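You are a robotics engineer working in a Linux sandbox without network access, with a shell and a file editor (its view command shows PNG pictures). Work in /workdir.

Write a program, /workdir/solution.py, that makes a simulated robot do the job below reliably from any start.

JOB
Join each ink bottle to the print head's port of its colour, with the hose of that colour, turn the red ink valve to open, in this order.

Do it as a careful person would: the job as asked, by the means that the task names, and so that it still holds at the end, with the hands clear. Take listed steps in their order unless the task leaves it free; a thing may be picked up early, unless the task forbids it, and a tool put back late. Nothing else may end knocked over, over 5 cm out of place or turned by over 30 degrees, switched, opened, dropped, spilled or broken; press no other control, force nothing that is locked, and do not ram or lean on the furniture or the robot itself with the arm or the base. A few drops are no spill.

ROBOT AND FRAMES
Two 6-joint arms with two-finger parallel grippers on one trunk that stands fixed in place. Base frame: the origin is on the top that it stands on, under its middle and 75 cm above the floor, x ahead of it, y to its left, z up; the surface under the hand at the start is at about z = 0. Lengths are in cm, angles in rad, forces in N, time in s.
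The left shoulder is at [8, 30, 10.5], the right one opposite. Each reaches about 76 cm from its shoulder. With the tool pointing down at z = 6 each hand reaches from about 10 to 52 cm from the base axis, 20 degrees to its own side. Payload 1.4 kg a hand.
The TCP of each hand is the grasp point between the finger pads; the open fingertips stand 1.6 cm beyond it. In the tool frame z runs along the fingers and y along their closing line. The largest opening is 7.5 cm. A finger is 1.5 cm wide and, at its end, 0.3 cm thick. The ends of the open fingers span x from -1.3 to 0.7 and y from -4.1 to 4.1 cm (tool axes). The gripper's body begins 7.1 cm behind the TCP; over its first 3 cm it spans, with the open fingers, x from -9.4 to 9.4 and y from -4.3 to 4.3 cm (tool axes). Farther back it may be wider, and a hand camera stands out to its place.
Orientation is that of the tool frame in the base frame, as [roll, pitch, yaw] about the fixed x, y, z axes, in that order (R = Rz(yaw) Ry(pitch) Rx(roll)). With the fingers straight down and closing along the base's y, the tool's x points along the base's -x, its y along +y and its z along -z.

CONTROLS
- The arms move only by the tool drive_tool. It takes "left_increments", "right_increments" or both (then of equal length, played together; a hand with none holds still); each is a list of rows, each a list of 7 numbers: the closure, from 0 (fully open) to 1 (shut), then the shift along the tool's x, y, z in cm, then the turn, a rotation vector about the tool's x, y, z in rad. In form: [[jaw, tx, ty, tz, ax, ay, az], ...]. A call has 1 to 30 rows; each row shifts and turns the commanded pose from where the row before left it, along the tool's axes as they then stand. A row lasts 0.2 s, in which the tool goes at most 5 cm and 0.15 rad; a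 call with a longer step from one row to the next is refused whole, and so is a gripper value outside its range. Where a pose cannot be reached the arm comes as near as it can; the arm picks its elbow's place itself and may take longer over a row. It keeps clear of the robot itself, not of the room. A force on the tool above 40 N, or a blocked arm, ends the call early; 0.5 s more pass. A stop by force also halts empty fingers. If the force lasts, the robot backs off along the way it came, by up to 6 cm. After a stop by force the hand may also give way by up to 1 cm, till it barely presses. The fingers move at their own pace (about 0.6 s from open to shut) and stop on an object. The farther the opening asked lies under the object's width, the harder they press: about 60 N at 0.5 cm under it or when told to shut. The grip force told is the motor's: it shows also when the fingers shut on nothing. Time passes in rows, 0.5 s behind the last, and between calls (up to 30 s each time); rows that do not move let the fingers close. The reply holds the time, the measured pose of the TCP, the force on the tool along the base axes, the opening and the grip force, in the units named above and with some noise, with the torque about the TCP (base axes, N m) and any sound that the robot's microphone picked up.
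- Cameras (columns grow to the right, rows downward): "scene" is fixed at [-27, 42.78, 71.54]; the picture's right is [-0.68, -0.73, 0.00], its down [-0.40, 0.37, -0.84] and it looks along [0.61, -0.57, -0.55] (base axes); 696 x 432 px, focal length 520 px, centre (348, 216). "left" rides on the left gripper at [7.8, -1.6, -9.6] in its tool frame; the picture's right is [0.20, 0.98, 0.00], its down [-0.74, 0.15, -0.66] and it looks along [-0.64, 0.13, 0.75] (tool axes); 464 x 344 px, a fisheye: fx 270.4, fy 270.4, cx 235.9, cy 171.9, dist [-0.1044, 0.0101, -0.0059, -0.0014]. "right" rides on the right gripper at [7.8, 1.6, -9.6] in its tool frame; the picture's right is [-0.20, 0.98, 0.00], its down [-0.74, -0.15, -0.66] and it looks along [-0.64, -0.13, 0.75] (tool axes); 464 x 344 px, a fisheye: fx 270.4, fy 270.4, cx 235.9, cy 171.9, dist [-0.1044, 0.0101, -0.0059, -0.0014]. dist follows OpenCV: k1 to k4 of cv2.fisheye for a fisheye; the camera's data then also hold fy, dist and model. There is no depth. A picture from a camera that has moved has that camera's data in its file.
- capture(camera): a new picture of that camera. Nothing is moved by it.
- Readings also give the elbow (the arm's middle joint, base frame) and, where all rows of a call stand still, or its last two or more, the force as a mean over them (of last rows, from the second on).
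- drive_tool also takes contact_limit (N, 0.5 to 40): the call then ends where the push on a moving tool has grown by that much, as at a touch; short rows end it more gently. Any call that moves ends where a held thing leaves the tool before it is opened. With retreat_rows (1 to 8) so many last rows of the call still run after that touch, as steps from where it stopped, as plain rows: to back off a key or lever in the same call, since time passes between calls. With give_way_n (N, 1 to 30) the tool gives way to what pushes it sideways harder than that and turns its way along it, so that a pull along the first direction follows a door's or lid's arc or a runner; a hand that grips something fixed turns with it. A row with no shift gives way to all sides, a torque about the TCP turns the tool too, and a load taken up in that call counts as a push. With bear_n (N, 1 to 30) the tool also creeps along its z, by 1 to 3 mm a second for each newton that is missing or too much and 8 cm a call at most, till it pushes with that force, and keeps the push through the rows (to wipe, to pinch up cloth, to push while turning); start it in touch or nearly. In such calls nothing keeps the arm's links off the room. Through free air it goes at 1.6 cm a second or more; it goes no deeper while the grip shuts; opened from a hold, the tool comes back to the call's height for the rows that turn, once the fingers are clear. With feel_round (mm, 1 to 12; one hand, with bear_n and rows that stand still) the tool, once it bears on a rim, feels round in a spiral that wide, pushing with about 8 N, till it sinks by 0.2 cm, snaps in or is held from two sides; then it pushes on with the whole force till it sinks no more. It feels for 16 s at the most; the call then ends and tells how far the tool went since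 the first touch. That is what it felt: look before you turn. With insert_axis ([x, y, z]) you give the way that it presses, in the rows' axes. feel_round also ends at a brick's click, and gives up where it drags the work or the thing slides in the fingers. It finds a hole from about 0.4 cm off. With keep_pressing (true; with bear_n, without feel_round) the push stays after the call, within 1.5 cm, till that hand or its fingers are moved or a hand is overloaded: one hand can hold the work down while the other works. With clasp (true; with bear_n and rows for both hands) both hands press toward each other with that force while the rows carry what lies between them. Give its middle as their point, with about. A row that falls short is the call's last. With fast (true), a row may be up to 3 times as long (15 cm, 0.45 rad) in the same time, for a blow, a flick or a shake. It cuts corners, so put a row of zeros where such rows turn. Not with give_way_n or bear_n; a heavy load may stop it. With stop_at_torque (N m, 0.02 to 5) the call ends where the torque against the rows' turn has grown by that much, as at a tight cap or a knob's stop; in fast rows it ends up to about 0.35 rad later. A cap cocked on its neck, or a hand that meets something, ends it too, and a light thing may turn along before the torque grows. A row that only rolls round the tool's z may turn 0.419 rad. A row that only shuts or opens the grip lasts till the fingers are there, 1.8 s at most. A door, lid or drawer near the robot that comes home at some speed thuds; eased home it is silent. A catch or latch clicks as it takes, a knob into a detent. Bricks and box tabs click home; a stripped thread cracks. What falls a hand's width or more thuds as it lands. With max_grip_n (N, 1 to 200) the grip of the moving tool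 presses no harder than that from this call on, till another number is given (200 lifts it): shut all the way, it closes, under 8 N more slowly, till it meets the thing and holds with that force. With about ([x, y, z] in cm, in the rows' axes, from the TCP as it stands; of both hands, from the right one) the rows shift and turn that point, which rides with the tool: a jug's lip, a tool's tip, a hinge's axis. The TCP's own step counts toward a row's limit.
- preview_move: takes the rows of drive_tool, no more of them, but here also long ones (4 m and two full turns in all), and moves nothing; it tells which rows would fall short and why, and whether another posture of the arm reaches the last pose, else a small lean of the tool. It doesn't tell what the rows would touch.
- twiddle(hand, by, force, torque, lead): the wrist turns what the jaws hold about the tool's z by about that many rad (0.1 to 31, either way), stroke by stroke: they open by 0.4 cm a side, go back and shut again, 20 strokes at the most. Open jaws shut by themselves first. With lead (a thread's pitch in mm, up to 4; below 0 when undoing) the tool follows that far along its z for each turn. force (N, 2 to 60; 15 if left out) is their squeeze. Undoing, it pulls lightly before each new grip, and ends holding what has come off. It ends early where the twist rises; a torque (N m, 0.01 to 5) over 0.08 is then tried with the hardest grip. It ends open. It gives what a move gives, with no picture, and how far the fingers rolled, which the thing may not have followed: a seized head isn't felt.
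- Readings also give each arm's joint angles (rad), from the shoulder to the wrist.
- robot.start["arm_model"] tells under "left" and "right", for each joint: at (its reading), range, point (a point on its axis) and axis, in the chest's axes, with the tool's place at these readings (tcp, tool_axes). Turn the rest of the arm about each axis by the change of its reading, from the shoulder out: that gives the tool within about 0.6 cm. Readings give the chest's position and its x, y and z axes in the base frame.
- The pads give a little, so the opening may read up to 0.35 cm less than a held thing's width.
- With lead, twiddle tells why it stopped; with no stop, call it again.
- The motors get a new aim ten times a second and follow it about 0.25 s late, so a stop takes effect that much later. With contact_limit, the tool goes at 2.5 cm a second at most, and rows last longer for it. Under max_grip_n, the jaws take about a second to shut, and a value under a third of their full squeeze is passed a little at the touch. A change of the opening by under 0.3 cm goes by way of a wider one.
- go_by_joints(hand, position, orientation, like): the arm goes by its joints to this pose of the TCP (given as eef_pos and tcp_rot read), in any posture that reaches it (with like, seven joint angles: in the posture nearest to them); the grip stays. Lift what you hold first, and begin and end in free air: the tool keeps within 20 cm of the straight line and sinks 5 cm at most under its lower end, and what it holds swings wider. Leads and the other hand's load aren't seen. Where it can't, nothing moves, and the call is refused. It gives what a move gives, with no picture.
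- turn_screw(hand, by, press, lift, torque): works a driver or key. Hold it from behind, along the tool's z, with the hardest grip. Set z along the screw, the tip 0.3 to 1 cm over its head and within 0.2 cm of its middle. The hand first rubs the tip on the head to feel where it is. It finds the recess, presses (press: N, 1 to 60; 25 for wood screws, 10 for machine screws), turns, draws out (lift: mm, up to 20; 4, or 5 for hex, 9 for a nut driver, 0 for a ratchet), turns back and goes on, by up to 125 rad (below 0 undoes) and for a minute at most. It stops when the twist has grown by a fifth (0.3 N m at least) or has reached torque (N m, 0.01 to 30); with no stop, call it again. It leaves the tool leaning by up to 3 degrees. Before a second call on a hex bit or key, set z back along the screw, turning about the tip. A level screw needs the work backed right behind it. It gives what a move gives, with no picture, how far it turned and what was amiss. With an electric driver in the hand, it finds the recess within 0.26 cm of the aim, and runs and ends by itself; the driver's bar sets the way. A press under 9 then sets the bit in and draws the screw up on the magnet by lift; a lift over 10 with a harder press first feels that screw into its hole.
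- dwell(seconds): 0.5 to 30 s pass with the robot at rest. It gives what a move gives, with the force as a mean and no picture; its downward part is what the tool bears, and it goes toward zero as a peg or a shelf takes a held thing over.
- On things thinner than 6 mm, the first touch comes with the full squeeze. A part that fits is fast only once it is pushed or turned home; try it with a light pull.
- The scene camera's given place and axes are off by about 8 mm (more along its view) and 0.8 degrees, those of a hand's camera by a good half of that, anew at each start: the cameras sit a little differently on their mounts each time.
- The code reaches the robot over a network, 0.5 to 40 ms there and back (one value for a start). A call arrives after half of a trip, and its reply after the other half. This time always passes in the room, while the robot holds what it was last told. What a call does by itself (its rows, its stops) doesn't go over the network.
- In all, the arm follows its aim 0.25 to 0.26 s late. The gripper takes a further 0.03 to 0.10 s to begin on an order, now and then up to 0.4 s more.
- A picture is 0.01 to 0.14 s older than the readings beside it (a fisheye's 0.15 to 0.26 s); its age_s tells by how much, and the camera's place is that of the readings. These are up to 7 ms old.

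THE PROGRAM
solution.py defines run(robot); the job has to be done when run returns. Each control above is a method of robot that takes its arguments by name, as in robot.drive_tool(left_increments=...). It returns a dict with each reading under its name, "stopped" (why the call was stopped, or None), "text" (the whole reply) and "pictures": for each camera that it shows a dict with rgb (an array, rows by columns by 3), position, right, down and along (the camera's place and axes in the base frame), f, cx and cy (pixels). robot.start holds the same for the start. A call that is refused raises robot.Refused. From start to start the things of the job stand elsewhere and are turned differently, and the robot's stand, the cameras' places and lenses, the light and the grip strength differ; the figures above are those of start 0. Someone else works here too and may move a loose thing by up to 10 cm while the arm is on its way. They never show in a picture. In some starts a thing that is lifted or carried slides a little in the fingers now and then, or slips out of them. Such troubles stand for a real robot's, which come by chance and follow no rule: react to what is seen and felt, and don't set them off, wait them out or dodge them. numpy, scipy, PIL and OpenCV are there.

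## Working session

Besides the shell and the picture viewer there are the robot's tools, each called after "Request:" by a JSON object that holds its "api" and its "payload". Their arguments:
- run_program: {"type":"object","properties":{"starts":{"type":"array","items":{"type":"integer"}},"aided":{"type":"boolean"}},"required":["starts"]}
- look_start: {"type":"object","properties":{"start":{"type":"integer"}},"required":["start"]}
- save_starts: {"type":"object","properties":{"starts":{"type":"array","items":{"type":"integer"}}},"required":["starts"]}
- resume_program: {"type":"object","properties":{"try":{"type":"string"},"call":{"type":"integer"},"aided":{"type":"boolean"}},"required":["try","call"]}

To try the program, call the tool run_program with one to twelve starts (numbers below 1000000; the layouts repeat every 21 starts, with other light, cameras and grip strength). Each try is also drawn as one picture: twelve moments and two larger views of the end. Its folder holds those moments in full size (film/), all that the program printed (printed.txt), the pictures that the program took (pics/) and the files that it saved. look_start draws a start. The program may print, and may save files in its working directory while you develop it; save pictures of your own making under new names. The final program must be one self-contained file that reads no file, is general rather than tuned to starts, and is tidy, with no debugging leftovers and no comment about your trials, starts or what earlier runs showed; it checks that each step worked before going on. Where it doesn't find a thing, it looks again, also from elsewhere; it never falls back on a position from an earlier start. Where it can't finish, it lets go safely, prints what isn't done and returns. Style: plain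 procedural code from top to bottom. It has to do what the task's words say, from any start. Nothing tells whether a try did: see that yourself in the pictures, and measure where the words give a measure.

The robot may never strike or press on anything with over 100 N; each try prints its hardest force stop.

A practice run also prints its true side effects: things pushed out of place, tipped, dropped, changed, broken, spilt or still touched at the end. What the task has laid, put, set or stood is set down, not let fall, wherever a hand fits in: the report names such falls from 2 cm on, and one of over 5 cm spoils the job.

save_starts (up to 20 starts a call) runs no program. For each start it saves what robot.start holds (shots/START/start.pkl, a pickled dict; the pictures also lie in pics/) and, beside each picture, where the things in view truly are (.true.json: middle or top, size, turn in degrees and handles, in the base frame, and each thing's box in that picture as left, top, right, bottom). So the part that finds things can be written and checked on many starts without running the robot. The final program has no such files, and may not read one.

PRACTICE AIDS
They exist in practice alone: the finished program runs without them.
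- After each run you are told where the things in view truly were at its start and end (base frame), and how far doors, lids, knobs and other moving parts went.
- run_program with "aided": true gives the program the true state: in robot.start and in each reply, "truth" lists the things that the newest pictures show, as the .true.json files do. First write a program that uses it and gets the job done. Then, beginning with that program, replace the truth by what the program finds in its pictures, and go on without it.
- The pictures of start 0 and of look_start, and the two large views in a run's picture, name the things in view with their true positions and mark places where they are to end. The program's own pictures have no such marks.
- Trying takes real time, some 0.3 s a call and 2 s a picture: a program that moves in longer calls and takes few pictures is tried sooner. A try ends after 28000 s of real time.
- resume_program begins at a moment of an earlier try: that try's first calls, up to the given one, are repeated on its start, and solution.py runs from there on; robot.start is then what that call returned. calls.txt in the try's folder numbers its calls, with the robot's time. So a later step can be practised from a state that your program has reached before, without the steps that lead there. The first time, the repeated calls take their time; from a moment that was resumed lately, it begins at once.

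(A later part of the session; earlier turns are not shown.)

View /workdir/runs/029_start13661/film.png

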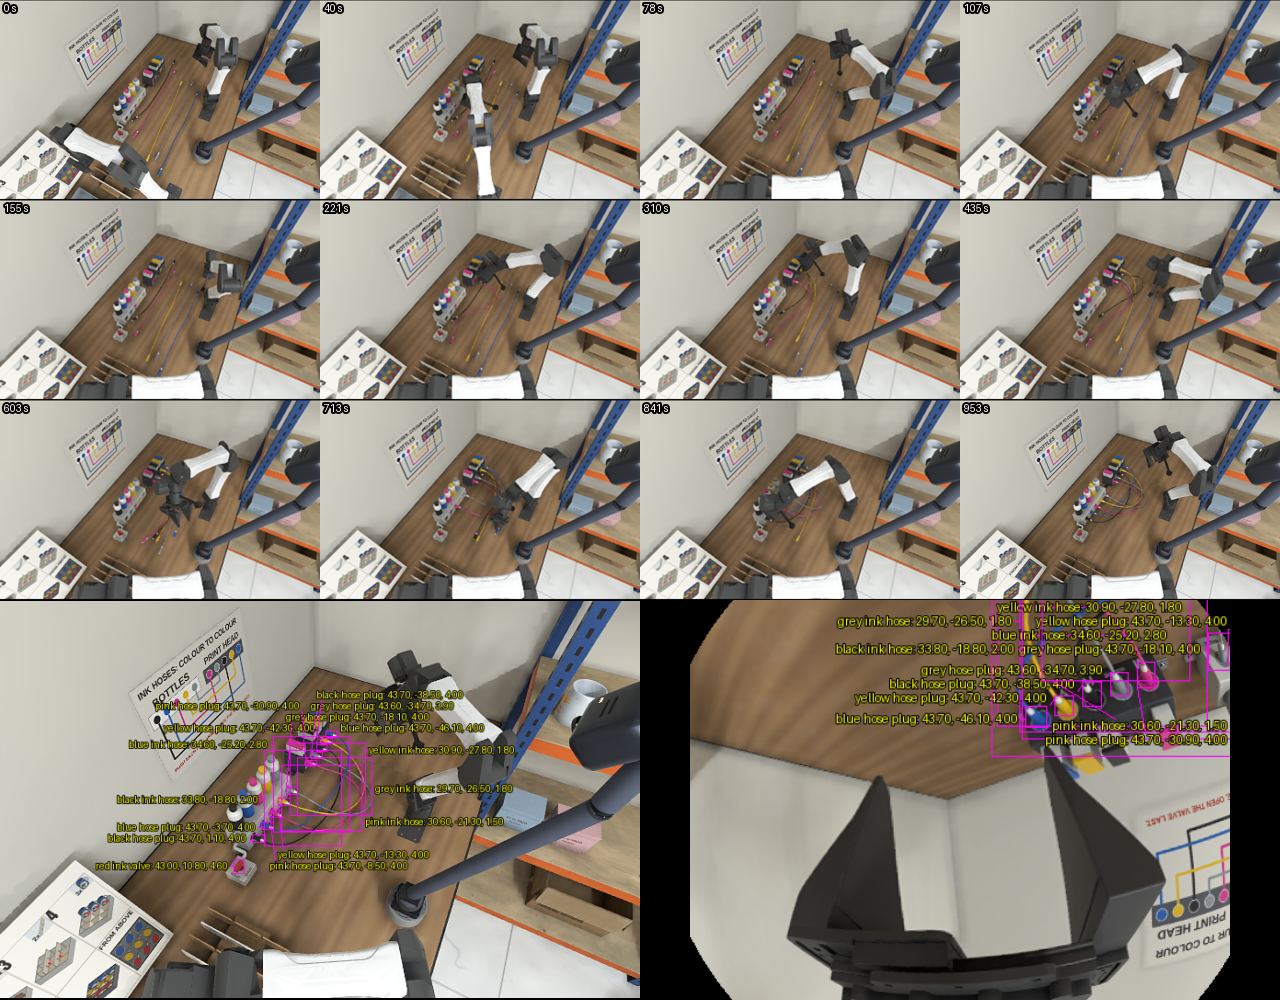

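View /workdir/runs/028_start8413/film.png

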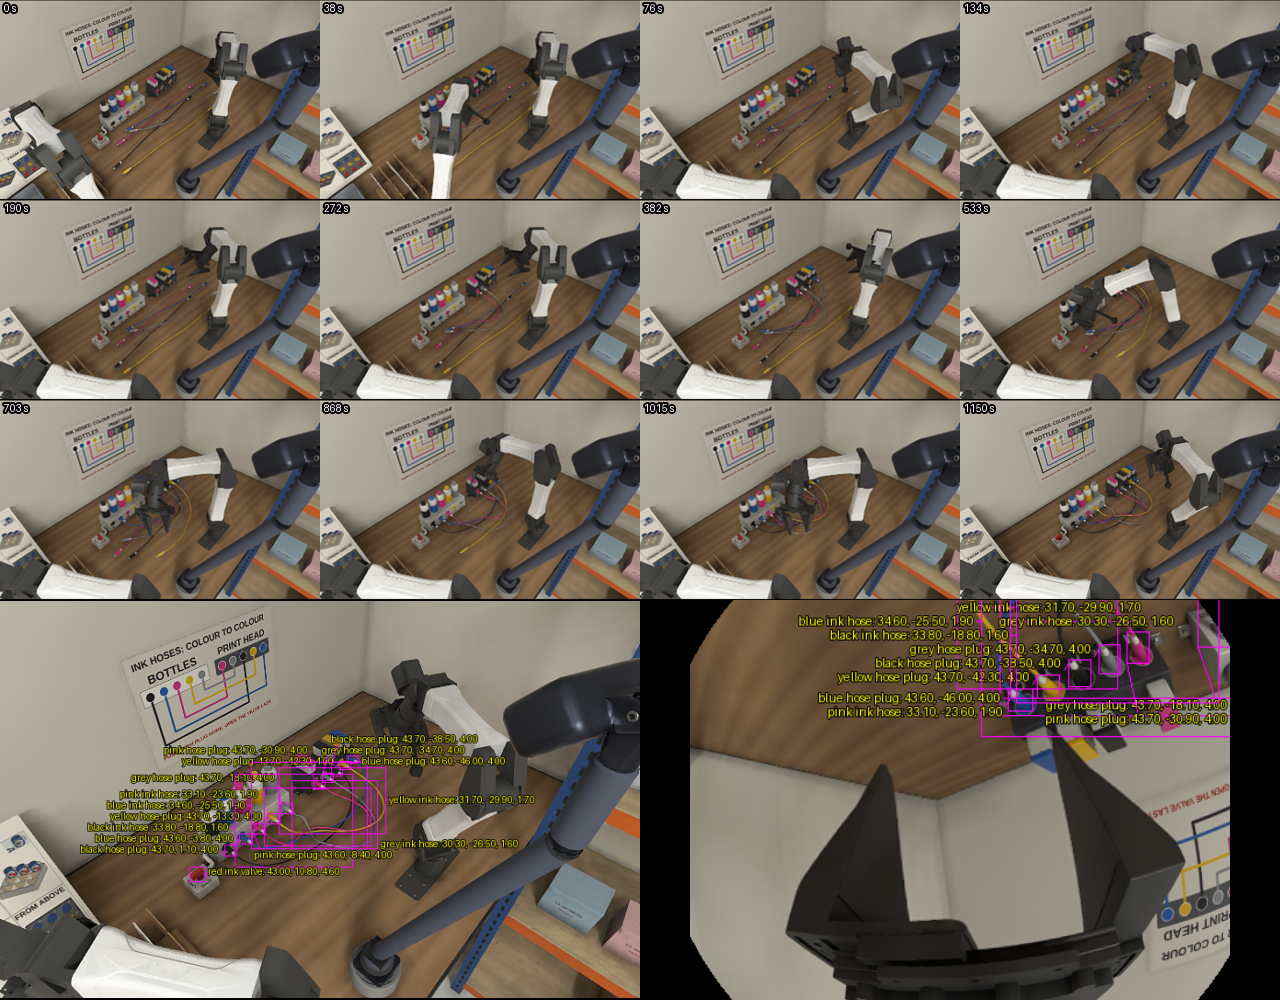

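```bash
cd /workdir && sed -n 1,470p solution.py
```

```text
"""Plug the five ink hoses into the bottle rack and the print head, then open the valve.

Lengths are in cm. Poses are 4 x 4 matrices. Headings and leans are in degrees.
"""
from itertools import combinations, permutations, product

import cv2
import numpy as np
from scipy.optimize import least_squares
from scipy.spatial.transform import Rotation

COLOURS = ("black", "blue", "pink", "yellow", "grey")
UP = np.array([0.0, 0.0, 1.0])

# The parts. A "board" is the rack or the print head: a box with a row of five ports.
BOARDS = {"print head": dict(pitch=3.8, top=10.8, setback=0.9, dark=True),
          "rack": dict(pitch=4.8, top=16.6, setback=1.7, dark=False)}
BOARD_HEIGHT = 7.0
BOARD_DEPTH = 7.0
PORT_HEIGHT = 4.0
PLUG_RADIUS = 0.65
PLUG_HALF = 1.3
HOSE_RADIUS = 0.25
PIN_END = np.array([2.2, 0.0, 0.0])                                # from a plug's middle
HOSE_REACH = 48.0                                                  # from a port, with some slack
PADDLE_LEVELS = (4.1, 5.9)                                         # the valve's red handle
PADDLE_OFFSET = 0.4                                                # from its middle to its pivot
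OPEN_TURN = -90.0

# Arcs of a plug's outline: place along it, radius, angles from its top, 1 or -1 if whiter inside or outside, weight.
OUTLINE = [(-PLUG_HALF, 0.46, np.linspace(-100, 100, 15), 1, 1.0), (-1.7, 0.42, (-100, 100), 1, 1.5),
           (-2.05, 0.38, (-100, 100), 1, 1.5), (-2.5, 0.25, np.linspace(-70, 70, 7), -1, 1.0),
           (-1.25, 0.64, np.linspace(-130, 130, 20), 0, 0.8), (1.25, 0.65, np.linspace(-40, 40, 9), 0, 1.5)]

# The robot.
JOINTS = [0, 1, 3, 4, 5, 6]
STIFFNESS = np.array([80.0, 80.0, 80.0, 10.0, 10.0, 10.0]) * 100   # N cm per rad
FRICTION = np.radians([0.3, 0.75, 0.8, 0.45, 0.4, 0.35])           # how far a joint trails its aim
AHEAD = np.array([0, 0.43, 1.31, 1.41, 1.57, 0])                   # hand straight ahead, fingers down
FINGERTIP = np.array([0.3, 0.0, 1.6])                              # rear corner, tool frame
FULL_OPENING = 7.5
GRASP_OPENING = 2.5
PADDLE_OPENING = 3.5
LEAST_LEAN = 34.0                                                  # keeps the gripper off the bottles
LEAN = 38.0
VALVE_LEAN = 25.0

# Ways to grasp a plug (turn from its heading, lean, how far behind its middle), each with how awkward it is.
PLUGGING_GRASPS = {(0, LEAN, 0.4): 0, (0, LEAN, 0.8): 1.5}
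HOSE_GRASPS = {(0, 20, 3.5): 4.4, (0, LEAN, 4.2): 4.2}
GRASPS = {**PLUGGING_GRASPS, (0, 10, -0.3): 3, (0, -20, 0.4): 3.4, (180, 10, 0): 3.7, (180, LEAN, 0): 4, **HOSE_GRASPS}
# Ways to fit the fingers beside it: their lean to the side, their skew, how much wider they open than what they grasp.
SIDES = {0: 0, 10: 0.3, -10: 0.3, 20: 1, -20: 1, 30: 3.6, -30: 3.6}
SKEWS = {0: 0, 30: 2, -30: 2}
SLACKS = {1.2: 0, 0.6: 3}
# Where the pin is aimed, from the port's middle, and the steps (depth, force in N) that push it in and free it.
PORT_TRIES = [(0, 0, 0.05), (0, 0, 0.27), (0, 0, -0.17)]
ENTER = [(-0.45, 0), (-0.3, 0), (-0.15, 0), (0, 0), (0.12, 0), (0.25, 0), (0.38, 0)]
PUSH = [(0.43, 2), (0.48, 5), (0.53, 8), (0.6, 11), (0.7, 14), (0.8, 17), (0.9, 18), (0.9, 18), (0.9, 18), (0.9, 12),
        (0.9, 6), (0.9, 2)]
PULL = [(0, 0), (-0.5, 0), (-1, 0), (-1.5, 0), (-2, 0)]

# Fingertip places from which a board is studied: back, left, up, heading, lean, side.
STATIONS = [(11, 0, 10, 0, 40, 0), (11, 5, 7, 55, 30, 0), (9, 0, 7, 0, 36, 22), (5, 0, 4, 0, 36, 0),
            (9, 0, 7, 0, 36, -22), (11, -5, 7, -55, 30, 0), (14, 0, 5, 0, 10, 0)]


class Trouble(Exception):
    """A step did not work."""


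# ---------------------------------------------------------------- geometry

def unit(v):
    return v / np.linalg.norm(v, axis=-1, keepdims=True)


def turn(vector):
    """Rotation matrix of a rotation vector."""
    return cv2.Rodrigues(np.asarray(vector, float))[0]


def turn_vector(matrix):
    return Rotation.from_matrix(matrix).as_rotvec()


def pose(rotation, position):
    result = np.eye(4)
    result[:3, :3], result[:3, 3] = rotation, position
    return result


def to_world(frame, points):
    return points @ frame[:3, :3].T + frame[:3, 3]


def to_local(frame, points):
    return (points - frame[:3, 3]) @ frame[:3, :3]


def shifted(frame, shift):
    return pose(frame[:3, :3], frame[:3, 3] + shift)


def direction(heading):
    angle = np.radians(heading)
    return np.stack([np.cos(angle), np.sin(angle), 0 * angle], -1)


def heading_of(vector):
    return np.degrees(np.arctan2(vector[1], vector[0]))


def level_frame(origin, heading):
    return pose(turn(np.radians(heading) * UP), origin)


def grid(*axes):
    """Every combination of the given values, one to a row."""
    return np.stack(np.meshgrid(*axes, indexing="ij"), -1).reshape(-1, len(axes))


def block(foot, half_x, half_y, height, heading=0.0):
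    """A box is a frame with its lowest and its highest corner in that frame."""
    return level_frame(foot, heading), np.array([-half_x, -half_y, 0]), np.array([half_x, half_y, height])


def hand_pose(tip, heading, lean=LEAN, side=0.0):
    """Tool pose with the fingertips at tip. They point forward by lean and to the left by side."""
    rotation = Rotation.from_euler("ZXY", [heading, side, -lean], degrees=True).as_matrix() * [-1, 1, -1]
    return pose(rotation, np.asarray(tip, float) - rotation @ FINGERTIP)


# ---------------------------------------------------------------- arm

def make_arm(robot, hand):
    """An arm's model and state. errors: 6 joint offsets, the foot's play, height and 2 tilts, 6 of the camera mount."""
    model = robot.start["arm_model"][hand]
    chest = pose(np.array(robot.start["chest axes"]).T, robot.start["chest position"])
    arm = dict(robot=robot, hand=hand, reply=robot.start, opening=FULL_OPENING, aim=None,
               at=np.array(model["at"])[JOINTS], range=np.array(model["range"])[JOINTS],
               points=to_world(chest, np.array(model["point"])[JOINTS]),
               axes=unit(np.array(model["axis"])[JOINTS] @ chest[:3, :3].T),
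               home=chest @ pose(turn(turn_vector(np.array(model["tool_axes"]).T)), model["tcp"]),
               errors=np.zeros(16), way=np.ones(6), lead=np.array([-FRICTION, FRICTION]),
               tip_sightings=[], ring_sightings=[], touches=[], warmths=[])
    arm["foot"] = arm["points"][0] * [1, 1, 0]
    arm["boxes"] = robot_boxes(arm)
    return arm


def robot_boxes(arm):
    """The trunk and the arms' feet. They stand where the readings are true for a hand held straight ahead."""
    middle = (tool_at(arm, AHEAD + arm["errors"][:6]) - forward(arm, AHEAD)[0])[:3, 3] * [1, 1, 0]
    boxes = [block(middle, 5, 5, 4), block(middle, 3.5, 3.5, 40)]
    for foot in (arm["foot"], middle + arm["foot"] * [1, -1, 1]):
        boxes += [block(foot - [0.9, 0, 0], 3.5, 10, 1), block(foot, 3.8, 3.8, 12)]
    return boxes


def forward(arm, joints):
    """Tool pose, joint axes and joint points at these joint angles."""
    frame, axes, points = np.eye(4), [], []
    for axis, point, angle in zip(arm["axes"], arm["points"], joints - arm["at"]):
        axes.append(frame[:3, :3] @ axis)
        points.append(to_world(frame, point))
        rotation = turn(axis * angle)
        frame = frame @ pose(rotation, point - rotation @ point)
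    return frame @ arm["home"], np.array(axes), np.array(points)


def stance(arm, errors):
    """How the whole arm is raised and tilted about its foot."""
    rotation = turn([errors[8], errors[9], 0])
    return pose(rotation, arm["foot"] - rotation @ arm["foot"] + errors[7] * UP)


def tool_at(arm, joints):
    return stance(arm, arm["errors"]) @ forward(arm, joints)[0]


def solve(arm, goal, seed=None):
    """True joint angles that put the tool at goal, or None."""
    goal = np.linalg.inv(stance(arm, arm["errors"])) @ goal
    if seed is None:
        bearing = heading_of(to_world(goal, np.array([-4.4, 0, -16.0])) - arm["foot"])
        roll = (heading_of(goal[:3, 1]) - bearing + 90) % 360 - 180
        seed = np.array([np.radians(bearing), 0.3, 1.6, 1.0, 1.57, -np.radians(roll)])
        seed[[0, 5]] *= np.sign(arm["axes"][0, 2])
    joints = seed
    for _ in range(30):
        tool, axes, points = forward(arm, joints)
        miss = np.r_[goal[:3, 3] - tool[:3, 3], 20 * turn_vector(goal[:3, :3] @ tool[:3, :3].T)]
        if np.linalg.norm(miss) < 0.005:
            return joints
        jacobian = np.vstack([np.cross(axes, tool[:3, 3] - points).T, 20 * axes.T])
        step = np.linalg.solve(jacobian.T @ jacobian + 0.5 * np.eye(6), jacobian.T @ miss)
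        joints = joints + step * min(1, 0.4 / np.abs(step).max())
        joints = np.clip(joints, *(arm["range"] + [0.05, -0.05] + arm["errors"][:6, None]).T)
    return None


def reading(arm, name):
    return np.array(arm["reply"][arm["hand"] + "_" + name], float)


def read_pose(arm):
    return pose(Rotation.from_euler("xyz", reading(arm, "tcp_rot")).as_matrix(), reading(arm, "eef_pos"))


def joint_errors(errors, way):
    """True joint angles less the motors' readings."""
    return errors[:6] - np.eye(6)[0] * errors[6] * way[0]


def true_joints(arm):
    return reading(arm, "joint angles")[JOINTS] + joint_errors(arm["errors"], arm["way"])


def tool_now(arm):
    return tool_at(arm, true_joints(arm))


def posture(arm):
    return dict(joints=reading(arm, "joint angles")[JOINTS], way=arm["way"])


def tool_in(arm, noted, errors):
    """True tool pose in a noted posture, given the arm's errors."""
    return stance(arm, errors) @ forward(arm, noted["joints"] + joint_errors(errors, noted["way"]))[0]


def commanded_pose(arm):
    return read_pose(arm) if arm["aim"] is None else arm["aim"]


def ask(arm, control, **arguments):
    try:
        return getattr(arm["robot"], control)(**arguments)
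    except arm["robot"].Refused as refusal:
        raise Trouble(refusal) from refusal


def send(arm, aims):
    """Drive the commanded pose through aims. A stop leaves the commanded pose unknown."""
    rows, last = [], commanded_pose(arm)
    for aim in aims:
        shift, spin = to_local(last, aim[:3, 3]), turn_vector(last[:3, :3].T @ aim[:3, :3])
        parts = 1 + int(max(np.linalg.norm(shift) / 4.8, np.linalg.norm(spin) / 0.145))
        for part in range(parts):
            step = np.r_[shift @ turn(spin * part / parts), spin] / parts
            rows.append([1 - arm["opening"] / FULL_OPENING] + step.tolist())
        last = aim
    known, arm["aim"] = arm["aim"] is not None, None
    for first in range(0, len(rows), 30):
        arm["reply"] = ask(arm, "drive_tool", **{arm["hand"] + "_increments": rows[first:first + 30]})
        if arm["reply"]["stopped"] or "out of reach" in arm["reply"]["text"]:
            raise Trouble(arm["reply"]["stopped"] or "a pose was out of reach")
    arm["aim"] = last if known else None


def anchor(arm):
    """In free air, make the commanded pose known by giving it outright. Many increments in a row let it drift."""
    aim = read_pose(arm)
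    arm["reply"] = ask(arm, "go_by_joints", hand=arm["hand"], position=reading(arm, "eef_pos").tolist(),
                       orientation=reading(arm, "tcp_rot").tolist(), like=reading(arm, "joint angles").tolist())
    arm["aim"] = aim


def follow(arm, path, forces=None, at=FINGERTIP, rest=1):
    """Follow true joint angles, a row each, leading each joint by its friction.

    With forces (N, one for each row) the aims lie so far beyond that the tool point at pushes with them.
    Without, the path is in free air, and where the joints come to rest corrects their leads.
    """
    mark, run, aims = true_joints(arm), np.zeros(6), []
    for row, joints in enumerate(path):
        moving = np.abs(joints - mark) > 0.003
        way = np.where(moving, np.sign(joints - mark), arm["way"])
        run = run * (way == arm["way"]) + moving * np.abs(joints - mark)
        mark, arm["way"] = np.where(moving, joints, mark), way
        aim = joints - joint_errors(arm["errors"], way) + np.where(way > 0, arm["lead"][1], arm["lead"][0])
        if forces is not None:
            tool, axes, points = forward(arm, joints)
            aim = aim + np.cross(axes, to_world(tool, at) - points) @ forces[row] / STIFFNESS
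        aims.append(forward(arm, aim)[0])
    send(arm, aims + aims[-1:] * rest)
    if forces is None:
        short = np.clip(path[-1] - true_joints(arm), -0.008, 0.008) * (run > 0.02)
        arm["lead"][(arm["way"] > 0).astype(int), range(6)] += 0.5 * short
        arm["lead"] = np.clip(arm["lead"], [-2.5 * FRICTION, 0 * FRICTION], [0 * FRICTION, 2.5 * FRICTION])


def set_opening(arm, opening):
    arm["opening"] = opening
    send(arm, [commanded_pose(arm)] * 2)


def eased(rows):
    return (1 - np.cos(np.pi * np.arange(1, rows + 1) / rows)) / 2


def line(arm, goal, start=None, pace=None):
    """Joint path that takes the tool straight to goal. It is eased unless pace (cm a row) is given."""
    joints = true_joints(arm) if start is None else start
    first = tool_at(arm, joints)
    shift, spin = goal[:3, 3] - first[:3, 3], turn_vector(goal[:3, :3] @ first[:3, :3].T)
    rows = 1 + int(max(np.linalg.norm(shift) / (pace or 2.0), np.linalg.norm(spin) / 0.085))
    path = []
    for part in np.arange(1, rows + 1) / rows if pace else eased(rows + 2):
        joints = solve(arm, pose(turn(spin * part) @ first[:3, :3], first[:3, 3] + shift * part), joints)
        if joints is None:
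            raise Trouble("a straight move was out of reach")
        path.append(joints)
    return path


def swing(arm, start, end):
    """Eased path that is straight in the joint angles."""
    first, last = forward(arm, start)[0], forward(arm, end)[0]
    rows = max(np.linalg.norm(last[:3, 3] - first[:3, 3]) / 2.5, np.abs(end - start).max() / 0.1)
    return [start + (end - start) * part for part in eased(3 + int(rows))]


def move(arm, goal, pace=None, touching=False):
    path = line(arm, goal, pace=pace)
    follow(arm, path, np.zeros((len(path), 3)) if touching else None, rest=1 + touching)


def finger_points(opening, side):
    """Points on one finger's outline, tool frame."""
    levels = [-6.6, -2.4, 1.6]
    return np.array([[np.interp(z, levels, edge), side * (opening / 2 + np.interp(z, levels, thick)), z]
                     for z in np.linspace(-6.6, 1.6, 7)
                     for edge in np.linspace([-8.5, -4.0, -0.3], [0.8, 1.2, 0.3], 5)
                     for thick in ([0, 0, 0], [2.5, 0.9, 0.25])])


def hand_points(arm, opening):
    """Points on the fingers, the gripper's body and the camera, tool frame."""
    camera = [7.8, 1.6 if arm["hand"] == "right" else -1.6, -9.6]
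    return np.vstack([finger_points(opening, 1), finger_points(opening, -1),
                      grid(np.linspace(-9.4, 0.6, 5), np.linspace(-4.5, 4.5, 5), [-7.1, -8.6]),
                      grid([-7.2, -4.4, -1.6], [-2.8, 0, 2.8], [-11, -14, -17]),
                      grid(*[[-1.5, 0, 1.5]] * 3) + camera])


def clearance(arm, path, opening=GRASP_OPENING):
    """Least distance of the hand and the wrist motor from the known boxes along a joint path."""
    body, points = hand_points(arm, opening), []
    for joints in path:
        tool, axes, pivots = forward(arm, joints)
        points += [to_world(tool, body), pivots[4] + 2.5 * axes[4] + grid(*[[-2.7, 2.7]] * 3)]
    points, least = to_world(stance(arm, arm["errors"]), np.vstack(points)), np.inf
    for frame, low, high in arm["boxes"]:
        local = to_local(frame, points)
        least = min(least, np.maximum(low - local, local - high).max(1).min())
    return least


def can_take(arm, goals, room, opening=GRASP_OPENING):
    """Whether the tool can take these poses with so much room to the boxes, and clear of the robot itself."""
    path = [solve(arm, goal) for goal in goals]
    if any(joints is None for joints in path) or clearance(arm, path, opening) < room:
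        return False
    path = list(np.linspace(true_joints(arm), path[0], 6)[1:]) + path[1:]
    aims = [commanded_pose(arm)] + [forward(arm, joints - arm["errors"][:6])[0] for joints in path]
    rows = [np.r_[0.5, to_local(last, aim[:3, 3]), turn_vector(last[:3, :3].T @ aim[:3, :3])].tolist()
            for last, aim in zip(aims, aims[1:])]
    return "fall short" not in ask(arm, "preview_move", **{arm["hand"] + "_increments": rows})["text"]


def travel(arm, goal):
    """Take the empty hand to goal, by way of a raised, drawn-in posture where something is in the way."""
    start, end = true_joints(arm), solve(arm, goal)
    if end is None:
        raise Trouble("a place was out of reach")
    raised = [np.r_[joints[0], 0.0, 1.65, 1.2, joints[4:]] for joints in (start, end)]
    floor = min(tool_at(arm, start)[2, 3], goal[2, 3], 8.0) - 0.5
    for stops in ([start, end], [start, raised[1], end], [start, raised[0], end], [start, *raised, end]):
        path = [joints for a, b in zip(stops, stops[1:]) for joints in swing(arm, a, b)]
        room = min(1.5, clearance(arm, [start, end]) - 0.2)
        if clearance(arm, path) >= room and min(tool_at(arm, joints)[2, 3] for joints in path) > floor:
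            break
    follow(arm, path, rest=2)


def park(arm):
    bearing = np.copysign(30, arm["foot"][1])
    travel(arm, hand_pose(arm["foot"] + 24 * direction(bearing) + 17 * UP, bearing, 32))


# ---------------------------------------------------------------- pictures

def placed(arm, view, errors):
    """A view with the true poses of the tool and the camera, given the arm's errors."""
    tool = tool_in(arm, view, errors)
    return dict(view, tool=tool, camera=tool @ view["mount"] @ pose(turn(errors[13:]), errors[10:13]))


def ramp(values, low, high):
    return np.clip((values - low) / (high - low), 0, 1)


def colour_maps(rgb, warmths):
    """How much each pixel looks like each colour, judged against the table top around it.

    In most pictures the wooden top has the warmest colour; warmths gathers that over a camera's pictures.
    """
    logs = np.log(cv2.GaussianBlur(rgb, (0, 0), 0.7) + 6)
    upper = logs[:150:2, 70:-70:2].reshape(-1, 3)
    warmth = upper[:, 0] - upper[:, 2]
    warmths.append(np.median(warmth[np.abs(warmth - np.percentile(warmth, 88)) < 0.2]))
    unlike = np.abs(warmth - np.median(warmths))
    logs -= np.median(upper[unlike < unlike.min() + 0.15], axis=0)
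    table = (np.ptp(logs, axis=2) < 0.16) & (np.abs(logs[..., 1]) < 0.55)
    local = cv2.GaussianBlur(np.dstack([logs * table[..., None], table]), (0, 0), 14)
    logs -= local[..., :3] / (local[..., 3:] + 0.03)
    red, blue, light = logs[..., 0] - logs[..., 1], logs[..., 2] - logs[..., 1], logs[..., 1]
    maps = dict(pink=ramp(red, 0.05, 0.45) * ramp(blue, 0.2, 0.5),
                red=ramp(red, 0.25, 0.6) * ramp(blue, 0.55, 0.4),
                blue=ramp(blue - red, 0.7, 1.05),
                yellow=ramp(blue - 0.5 * np.maximum(light - 0.15, 0), -0.15, -0.5) * ramp(light, -0.4, -0.1),
                light=light)
    maps["cool"] = ramp(blue - red - 0.5 * np.minimum(light + 0.25, 0), 0.18, 0.42) \
        * (1 - maps["blue"]) * ramp(red, 0.15, 0.03)
    maps["plain"] = maps["cool"] * (1 - cv2.dilate(ramp(blue - red, 0.7, 0.9), np.ones((5, 5))))
    maps["black"] = maps["plain"] * ramp(light, -0.15, -0.45)
    maps["grey"] = maps["plain"] - maps["black"]
    maps["any"] = np.minimum(maps["pink"] + maps["blue"] + maps["yellow"] + maps["cool"], 1)
    return maps


def look(arm):
    """A picture from the hand's camera with all that is known about it."""
    picture = ask(arm, "capture", camera=arm["hand"])["pictures"][arm["hand"]]
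    axes = np.array([picture["right"], picture["down"], picture["along"]]).T
    view, rgb = posture(arm), np.asarray(picture["rgb"], np.float32)
    mount = np.linalg.inv(forward(arm, view["joints"])[0]) @ pose(turn(turn_vector(axes)), picture["position"])
    view.update(opening=float(reading(arm, "grip_width")), rgb=rgb, mount=mount,
                focal=np.array([picture["f"], picture["fy"]]), centre=np.array([picture["cx"], picture["cy"]]),
                lens=np.r_[np.array(picture["dist"])[::-1], 1.0], maps=colour_maps(rgb, arm["warmths"]))
    return placed(arm, view, arm["errors"])


def look_from(arm, tip, heading, lean, side=0.0):
    """A view with the fingertips at tip. The fingers lean farther outward where the arm's reach calls for it."""
    goal, hinge = hand_pose(np.zeros(3), heading, lean, side), unit(np.cross(tip - arm["foot"], UP))
    goals = [pose(turn(angle * hinge), tip) @ goal for angle in np.arange(0, 0.5, 0.08)]
    travel(arm, next((goal for goal in goals if solve(arm, goal) is not None), goals[0]))
    return look(arm)


def slim(view):
    """What is worth keeping of a view."""
    return dict(view, rgb=None, maps=dict(red=view["maps"]["red"]))


def project(view, points, camera=None):
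    local = to_local(view["camera"] if camera is None else camera, points)
    radius = np.hypot(local[..., 0], local[..., 1]) + 1e-9
    angle = np.minimum(np.arctan2(radius, local[..., 2]), 1.3)
    return local[..., :2] * (angle * np.polyval(view["lens"], angle ** 2) / radius)[..., None] * view["focal"] \
        + view["centre"]


def rays_through(view, pixels):
    flat = (np.asarray(pixels, float) - view["centre"]) / view["focal"]
    angle = radius = np.linalg.norm(flat, axis=-1, keepdims=True) + 1e-9
    for _ in range(12):
```

Request:
{"api": "run_program", "payload": {"starts": [17864,18915,19966,21018,22070,23113]}}

```text
start 17864: the program ran to its end; ended at 662 s after 389 calls; force stops 0; side effects: none; picture: runs/030_start17864/film.png
truly, at the start (base frame, cm): yellow ink hose middle [14.2, -10.2, 0.3]; yellow hose plug middle [12.5, 17.3, 0.6], turned -176.0 degrees; yellow hose plug middle [16.7, -37.7, 0.6], turned 1.0 degrees; grey ink hose middle [14.6, -20.7, 0.4]; grey hose plug middle [17.5, 6.7, 0.6], turned 178.0 degrees; grey hose plug middle [13.5, -48.0, 0.6], turned 9.0 degrees; blue ink hose middle [23.3, -24.5, 0.3]; blue hose plug middle [27.6, 2.8, 0.7], turned -171.0 degrees; blue hose plug middle [19.4, -51.9, 0.6], turned -8.0 degrees; black ink hose middle [27.3, -13.9, 0.3]; black hose plug middle [24.2, 13.6, 0.7], turned 172.0 degrees; black hose plug middle [30.4, -41.4, 0.7], turned 10.0 degrees; pink ink hose middle [35.9, -27.0, 0.3]; pink hose plug middle [40.2, 0.4, 0.6], turned 171.0 degrees; pink hose plug middle [31.9, -54.4, 0.6], turned -8.0 degrees; red ink valve middle [42.7, 10.5, 4.6], turned to 0.0 degrees (shut 0.0, open 90.0)
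truly, at the end (base frame, cm): yellow ink hose middle [30.9, -28.4, 2.1]; yellow hose plug middle [43.7, -13.3, 4.0], turned -89.0 degrees; yellow hose plug middle [43.7, -42.3, 4.0], turned 94.0 degrees; grey ink hose middle [29.8, -26.9, 1.7]; grey hose plug middle [43.7, -18.1, 4.0], turned -91.0 degrees; grey hose plug middle [43.7, -34.7, 4.0], turned -91.0 degrees; blue ink hose middle [34.8, -24.9, 1.8]; blue hose plug middle [43.7, -3.7, 4.0], turned 87.0 degrees; blue hose plug middle [43.7, -46.1, 4.0], turned 91.0 degrees; black ink hose middle [34.6, -18.9, 1.5]; black hose plug middle [43.7, 1.1, 4.0], turned -88.0 degrees; black hose plug middle [43.7, -38.5, 4.0], turned 98.0 degrees; pink ink hose middle [30.2, -19.5, 1.6]; pink hose plug middle [43.7, -8.5, 4.0], turned 85.0 degrees; pink hose plug middle [43.7, -30.9, 4.0], turned 92.0 degrees; red ink valve middle [43.0, 10.8, 4.6], turned to 90.0 degrees (shut 0.0, open 90.0)
truly, parts that move: red ink valve turns from 0 (shut) to 90 (open) degrees: 0 at the start, 0 to 90 on the way, 90 at the end
All five hoses are joined and the valve is open.

start 18915: the program ran to its end; ended at 694 s after 398 calls; force stops 0; side effects: none; picture: runs/030_start18915/film.png
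truly, at the start (base frame, cm): yellow ink hose middle [18.0, -24.5, 0.3]; yellow hose plug middle [17.8, 3.2, 0.6], turned 180.0 degrees; yellow hose plug middle [18.4, -52.2, 0.6], turned 1.0 degrees; grey ink hose middle [26.5, -13.8, 0.3]; grey hose plug middle [30.3, 13.4, 0.6], turned -5.0 degrees; grey hose plug middle [22.5, -41.1, 0.6], turned 177.0 degrees; blue ink hose middle [25.8, -14.1, 0.4]; blue hose plug middle [22.8, 13.4, 0.6], turned 179.0 degrees; blue hose plug middle [28.6, -41.4, 0.6], turned -6.0 degrees; black ink hose middle [40.4, -26.5, 0.3]; black hose plug middle [39.8, 1.2, 0.6], turned -179.0 degrees; black hose plug middle [41.3, -54.2, 0.6], turned 2.0 degrees; pink ink hose middle [35.3, -17.0, 0.3]; pink hose plug middle [36.4, 10.6, 0.6], turned 177.0 degrees; pink hose plug middle [34.4, -44.7, 0.6], turned -1.0 degrees; red ink valve middle [42.7, 10.5, 4.6], turned to 0.0 degrees (shut 0.0, open 90.0)
truly, at the end (base frame, cm): yellow ink hose middle [30.9, -28.4, 2.1]; yellow hose plug middle [43.7, -13.3, 4.0], turned 113.0 degrees; yellow hose plug middle [43.7, -42.3, 4.0], turned 90.0 degrees; grey ink hose middle [29.8, -25.4, 1.7]; grey hose plug middle [43.7, -18.1, 4.0], turned -88.0 degrees; grey hose plug middle [43.7, -34.7, 4.0], turned -91.0 degrees; blue ink hose middle [34.6, -25.1, 2.6]; blue hose plug middle [43.7, -3.7, 4.0], turned -85.0 degrees; blue hose plug middle [43.7, -46.1, 4.0], turned 93.0 degrees; black ink hose middle [33.8, -18.9, 1.7]; black hose plug middle [43.7, 1.1, 4.0], turned 89.0 degrees; black hose plug middle [43.7, -38.5, 4.0], turned 89.0 degrees; pink ink hose middle [30.3, -19.6, 1.5]; pink hose plug middle [43.7, -8.5, 4.0], turned -88.0 degrees; pink hose plug middle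 [43.7, -30.9, 4.0], turned 91.0 degrees; red ink valve middle [43.0, 10.8, 4.6], turned to 90.0 degrees (shut 0.0, open 90.0)
truly, parts that move: red ink valve turns from 0 (shut) to 90 (open) degrees: 0 at the start, 0 to 90 on the way, 90 at the end
All five hoses are joined and the valve is open.

start 19966: the program ran to its end; ended at 738 s after 433 calls; force stops 0; side effects: none; picture: runs/030_start19966/film.png
truly, at the start (base frame, cm): yellow ink hose middle [10.8, -11.2, 0.3]; yellow hose plug middle [7.9, 16.4, 0.6], turned -174.0 degrees; yellow hose plug middle [13.8, -38.7, 0.6], turned 7.0 degrees; grey ink hose middle [16.8, -19.6, 0.3]; grey hose plug middle [16.3, 8.1, 0.6], turned -179.0 degrees; grey hose plug middle [17.5, -47.3, 0.6], turned 2.0 degrees; blue ink hose middle [32.1, -13.1, 0.4]; blue hose plug middle [34.2, 14.2, 0.6], turned 1.0 degrees; blue hose plug middle [26.9, -40.2, 0.6], turned 172.0 degrees; black ink hose middle [38.1, -29.9, 0.3]; black hose plug middle [37.6, -2.2, 0.6], turned -179.0 degrees; black hose plug middle [38.8, -57.6, 0.6], turned 2.0 degrees; pink ink hose middle [29.3, -19.1, 0.3]; pink hose plug middle [30.0, 8.5, 0.6], turned 172.0 degrees; pink hose plug middle [29.3, -46.7, 0.6], turned 0.0 degrees; red ink valve middle [42.7, 10.5, 4.6], turned to 0.0 degrees (shut 0.0, open 90.0)
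truly, at the end (base frame, cm): yellow ink hose middle [30.9, -28.6, 2.1]; yellow hose plug middle [43.7, -13.3, 4.0], turned -88.0 degrees; yellow hose plug middle [43.6, -42.3, 4.0], turned -102.0 degrees; grey ink hose middle [29.8, -26.9, 1.7]; grey hose plug middle [43.7, -18.1, 4.0], turned -87.0 degrees; grey hose plug middle [43.7, -34.7, 4.0], turned 91.0 degrees; blue ink hose middle [34.5, -24.9, 2.0]; blue hose plug middle [43.7, -3.7, 4.0], turned -88.0 degrees; blue hose plug middle [43.7, -46.1, 4.0], turned 96.0 degrees; black ink hose middle [34.2, -19.5, 2.0]; black hose plug middle [43.7, 1.1, 4.0], turned -89.0 degrees; black hose plug middle [43.7, -38.5, 4.0], turned 92.0 degrees; pink ink hose middle [30.3, -20.4, 1.4]; pink hose plug middle [43.7, -8.5, 4.0], turned -91.0 degrees; pink hose plug middle [43.7, -30.9, 4.0], turned 94.0 degrees; red ink valve middle [43.0, 10.8, 4.6], turned to 90.0 degrees (shut 0.0, open 90.0)
truly, parts that move: red ink valve turns from 0 (shut) to 90 (open) degrees: 0 at the start, 0 to 90 on the way, 90 at the end
Trying again: a pose was out of reach
Trying again: a pose was out of reach
All five hoses are joined and the valve is open.

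start 21018: the program ran to its end; ended at 720 s after 408 calls; force stops 0; side effects: none; picture: runs/030_start21018/film.png
truly, at the start (base frame, cm): yellow ink hose middle [11.2, -18.0, 0.3]; yellow hose plug middle [9.3, 9.6, 0.6], turned -176.0 degrees; yellow hose plug middle [13.4, -45.6, 0.6], turned 5.0 degrees; grey ink hose middle [28.6, -13.7, 0.3]; grey hose plug middle [34.2, 13.5, 0.6], turned 170.0 degrees; grey hose plug middle [23.3, -40.8, 0.6], turned -11.0 degrees; blue ink hose middle [33.1, -23.5, 0.5]; blue hose plug middle [42.1, 2.3, 0.6], turned 171.0 degrees; blue hose plug middle [26.8, -49.8, 0.6], turned 1.0 degrees; black ink hose middle [29.4, -26.0, 0.4]; black hose plug middle [19.0, -1.1, 0.6], turned -143.0 degrees; black hose plug middle [32.9, -53.2, 0.6], turned 0.0 degrees; pink ink hose middle [40.4, -28.8, 0.3]; pink hose plug middle [32.8, -2.8, 0.6], turned -150.0 degrees; pink hose plug middle [43.6, -56.0, 0.6], turned 10.0 degrees; red ink valve middle [42.7, 10.5, 4.6], turned to 0.0 degrees (shut 0.0, open 90.0)
truly, at the end (base frame, cm): yellow ink hose middle [30.9, -28.4, 1.9]; yellow hose plug middle [43.7, -13.3, 4.0], turned 113.0 degrees; yellow hose plug middle [43.7, -42.3, 4.0], turned 89.0 degrees; grey ink hose middle [30.0, -24.9, 1.5]; grey hose plug middle [43.7, -18.1, 4.0], turned -91.0 degrees; grey hose plug middle [43.7, -34.7, 4.0], turned -110.0 degrees; blue ink hose middle [34.9, -24.9, 1.8]; blue hose plug middle [43.7, -3.7, 4.0], turned -90.0 degrees; blue hose plug middle [43.7, -46.1, 4.0], turned 91.0 degrees; black ink hose middle [33.7, -19.2, 1.9]; black hose plug middle [43.7, 1.1, 4.0], turned -93.0 degrees; black hose plug middle [43.7, -38.5, 4.0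], turned 93.0 degrees; pink ink hose middle [38.1, -21.3, 1.6]; pink hose plug middle [43.7, -8.5, 4.0], turned -90.0 degrees; pink hose plug middle [43.7, -30.9, 4.0], turned 90.0 degrees; red ink valve middle [43.0, 10.8, 4.6], turned to 90.0 degrees (shut 0.0, open 90.0)
truly, parts that move: red ink valve turns from 0 (shut) to 90 (open) degrees: 0 at the start, 0 to 90 on the way, 90 at the end
All five hoses are joined and the valve is open.

start 22070: the program ran to its end; ended at 817 s after 479 calls; force stops 0; side effects: none; picture: runs/030_start22070/film.png
truly, at the start (base frame, cm): yellow ink hose middle [13.4, -22.1, 0.3]; yellow hose plug middle [17.0, 5.3, 0.6], turned 172.0 degrees; yellow hose plug middle [9.9, -49.6, 0.6], turned -7.0 degrees; grey ink hose middle [32.8, -14.1, 0.3]; grey hose plug middle [36.2, 13.1, 0.6], turned -178.0 degrees; grey hose plug middle [29.2, -41.3, 0.6], turned -5.0 degrees; blue ink hose middle [24.3, -15.6, 0.3]; blue hose plug middle [27.5, 11.9, 0.6], turned 173.0 degrees; blue hose plug middle [21.3, -43.1, 0.6], turned -6.0 degrees; black ink hose middle [41.7, -26.9, 0.3]; black hose plug middle [41.4, 0.8, 0.6], turned -180.0 degrees; black hose plug middle [42.2, -54.6, 0.6], turned 1.0 degrees; pink ink hose middle [34.1, -22.4, 0.4]; pink hose plug middle [27.9, 4.5, 0.6], turned -166.0 degrees; pink hose plug middle [36.1, -49.8, 0.6], turned -3.0 degrees; red ink valve middle [42.7, 10.5, 4.6], turned to 0.0 degrees (shut 0.0, open 90.0)
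truly, at the end (base frame, cm): yellow ink hose middle [30.9, -28.4, 2.1]; yellow hose plug middle [43.7, -13.3, 4.0], turned -83.0 degrees; yellow hose plug middle [43.7, -42.3, 4.0], turned 91.0 degrees; grey ink hose middle [30.6, -23.7, 1.4]; grey hose plug middle [43.7, -18.1, 4.0], turned -89.0 degrees; grey hose plug middle [43.7, -34.7, 4.0], turned 97.0 degrees; blue ink hose middle [34.6, -25.1, 2.6]; blue hose plug middle [43.7, -3.7, 4.0], turned -90.0 degrees; blue hose plug middle [43.7, -46.1, 4.0], turned -121.0 degrees; black ink hose middle [33.5, -18.9, 2.0]; black hose plug middle [43.7, 1.1, 4.0], turned -89.0 degrees; black hose plug middle [43.7, -38.5, 4.0], turned -93.0 degrees; pink ink hose middle [30.2, -19.7, 1.6]; pink hose plug middle [43.7, -8.5, 4.0], turned 87.0 degrees; pink hose plug middle [43.7, -30.9, 4.0], turned 92.0 degrees; red ink valve middle [43.0, 10.8, 4.6], turned to 90.0 degrees (shut 0.0, open 90.0)
truly, parts that move: red ink valve turns from 0 (shut) to 90 (open) degrees: 0 at the start, 0 to 90 on the way, 90 at the end
Trying again: no plug was found within reach
All five hoses are joined and the valve is open.

start 23113: the program ran to its end; ended at 827 s after 482 calls; force stops 0; side effects: none; picture: runs/030_start23113/film.png
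truly, at the start (base frame, cm): yellow ink hose middle [19.6, -15.2, 0.3]; yellow hose plug middle [23.0, 12.2, 0.6], turned 173.0 degrees; yellow hose plug middle [16.5, -42.7, 0.6], turned -6.0 degrees; grey ink hose middle [26.2, -29.2, 0.4]; grey hose plug middle [36.7, -4.0, 0.7], turned 148.0 degrees; grey hose plug middle [21.3, -56.3, 0.6], turned -9.0 degrees; blue ink hose middle [33.8, -30.7, 0.4]; blue hose plug middle [38.7, -3.6, 0.6], turned -9.0 degrees; blue hose plug middle [30.2, -58.0, 0.6], turned 174.0 degrees; black ink hose middle [29.0, -14.5, 0.3]; black hose plug middle [27.8, 13.1, 0.6], turned 2.0 degrees; black hose plug middle [30.1, -42.1, 0.6], turned -179.0 degrees; pink ink hose middle [35.4, -23.1, 0.3]; pink hose plug middle [35.8, 4.6, 0.6], turned 175.0 degrees; pink hose plug middle [35.1, -50.7, 0.6], turned -6.0 degrees; red ink valve middle [42.7, 10.5, 4.6], turned to 0.0 degrees (shut 0.0, open 90.0)
truly, at the end (base frame, cm): yellow ink hose middle [31.0, -27.9, 1.6]; yellow hose plug middle [43.7, -13.3, 4.0], turned 87.0 degrees; yellow hose plug middle [43.7, -42.3, 4.0], turned 90.0 degrees; grey ink hose middle [29.8, -27.4, 1.8]; grey hose plug middle [43.7, -18.1, 4.0], turned 90.0 degrees; grey hose plug middle [43.7, -34.7, 4.0], turned 91.0 degrees; blue ink hose middle [34.7, -24.6, 1.9]; blue hose plug middle [43.7, -3.7, 4.0], turned 56.0 degrees; blue hose plug middle [43.7, -46.1, 4.0], turned 90.0 degrees; black ink hose middle [33.5, -19.1, 1.8]; black hose plug middle [43.7, 1.1, 4.0], turned -92.0 degrees; black hose plug middle [43.7, -38.5, 4.0], turned 97.0 degrees; pink ink hose middle [32.2, -22.6, 1.7]; pink hose plug middle [43.7, -8.5, 4.0], turned -93.0 degrees; pink hose plug middle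 [43.7, -30.9, 4.0], turned 93.0 degrees; red ink valve middle [43.0, 10.8, 4.6], turned to 90.0 degrees (shut 0.0, open 90.0)
truly, parts that move: red ink valve turns from 0 (shut) to 90 (open) degrees: 0 at the start, 0 to 90 on the way, 90 at the end
All five hoses are joined and the valve is open.
```

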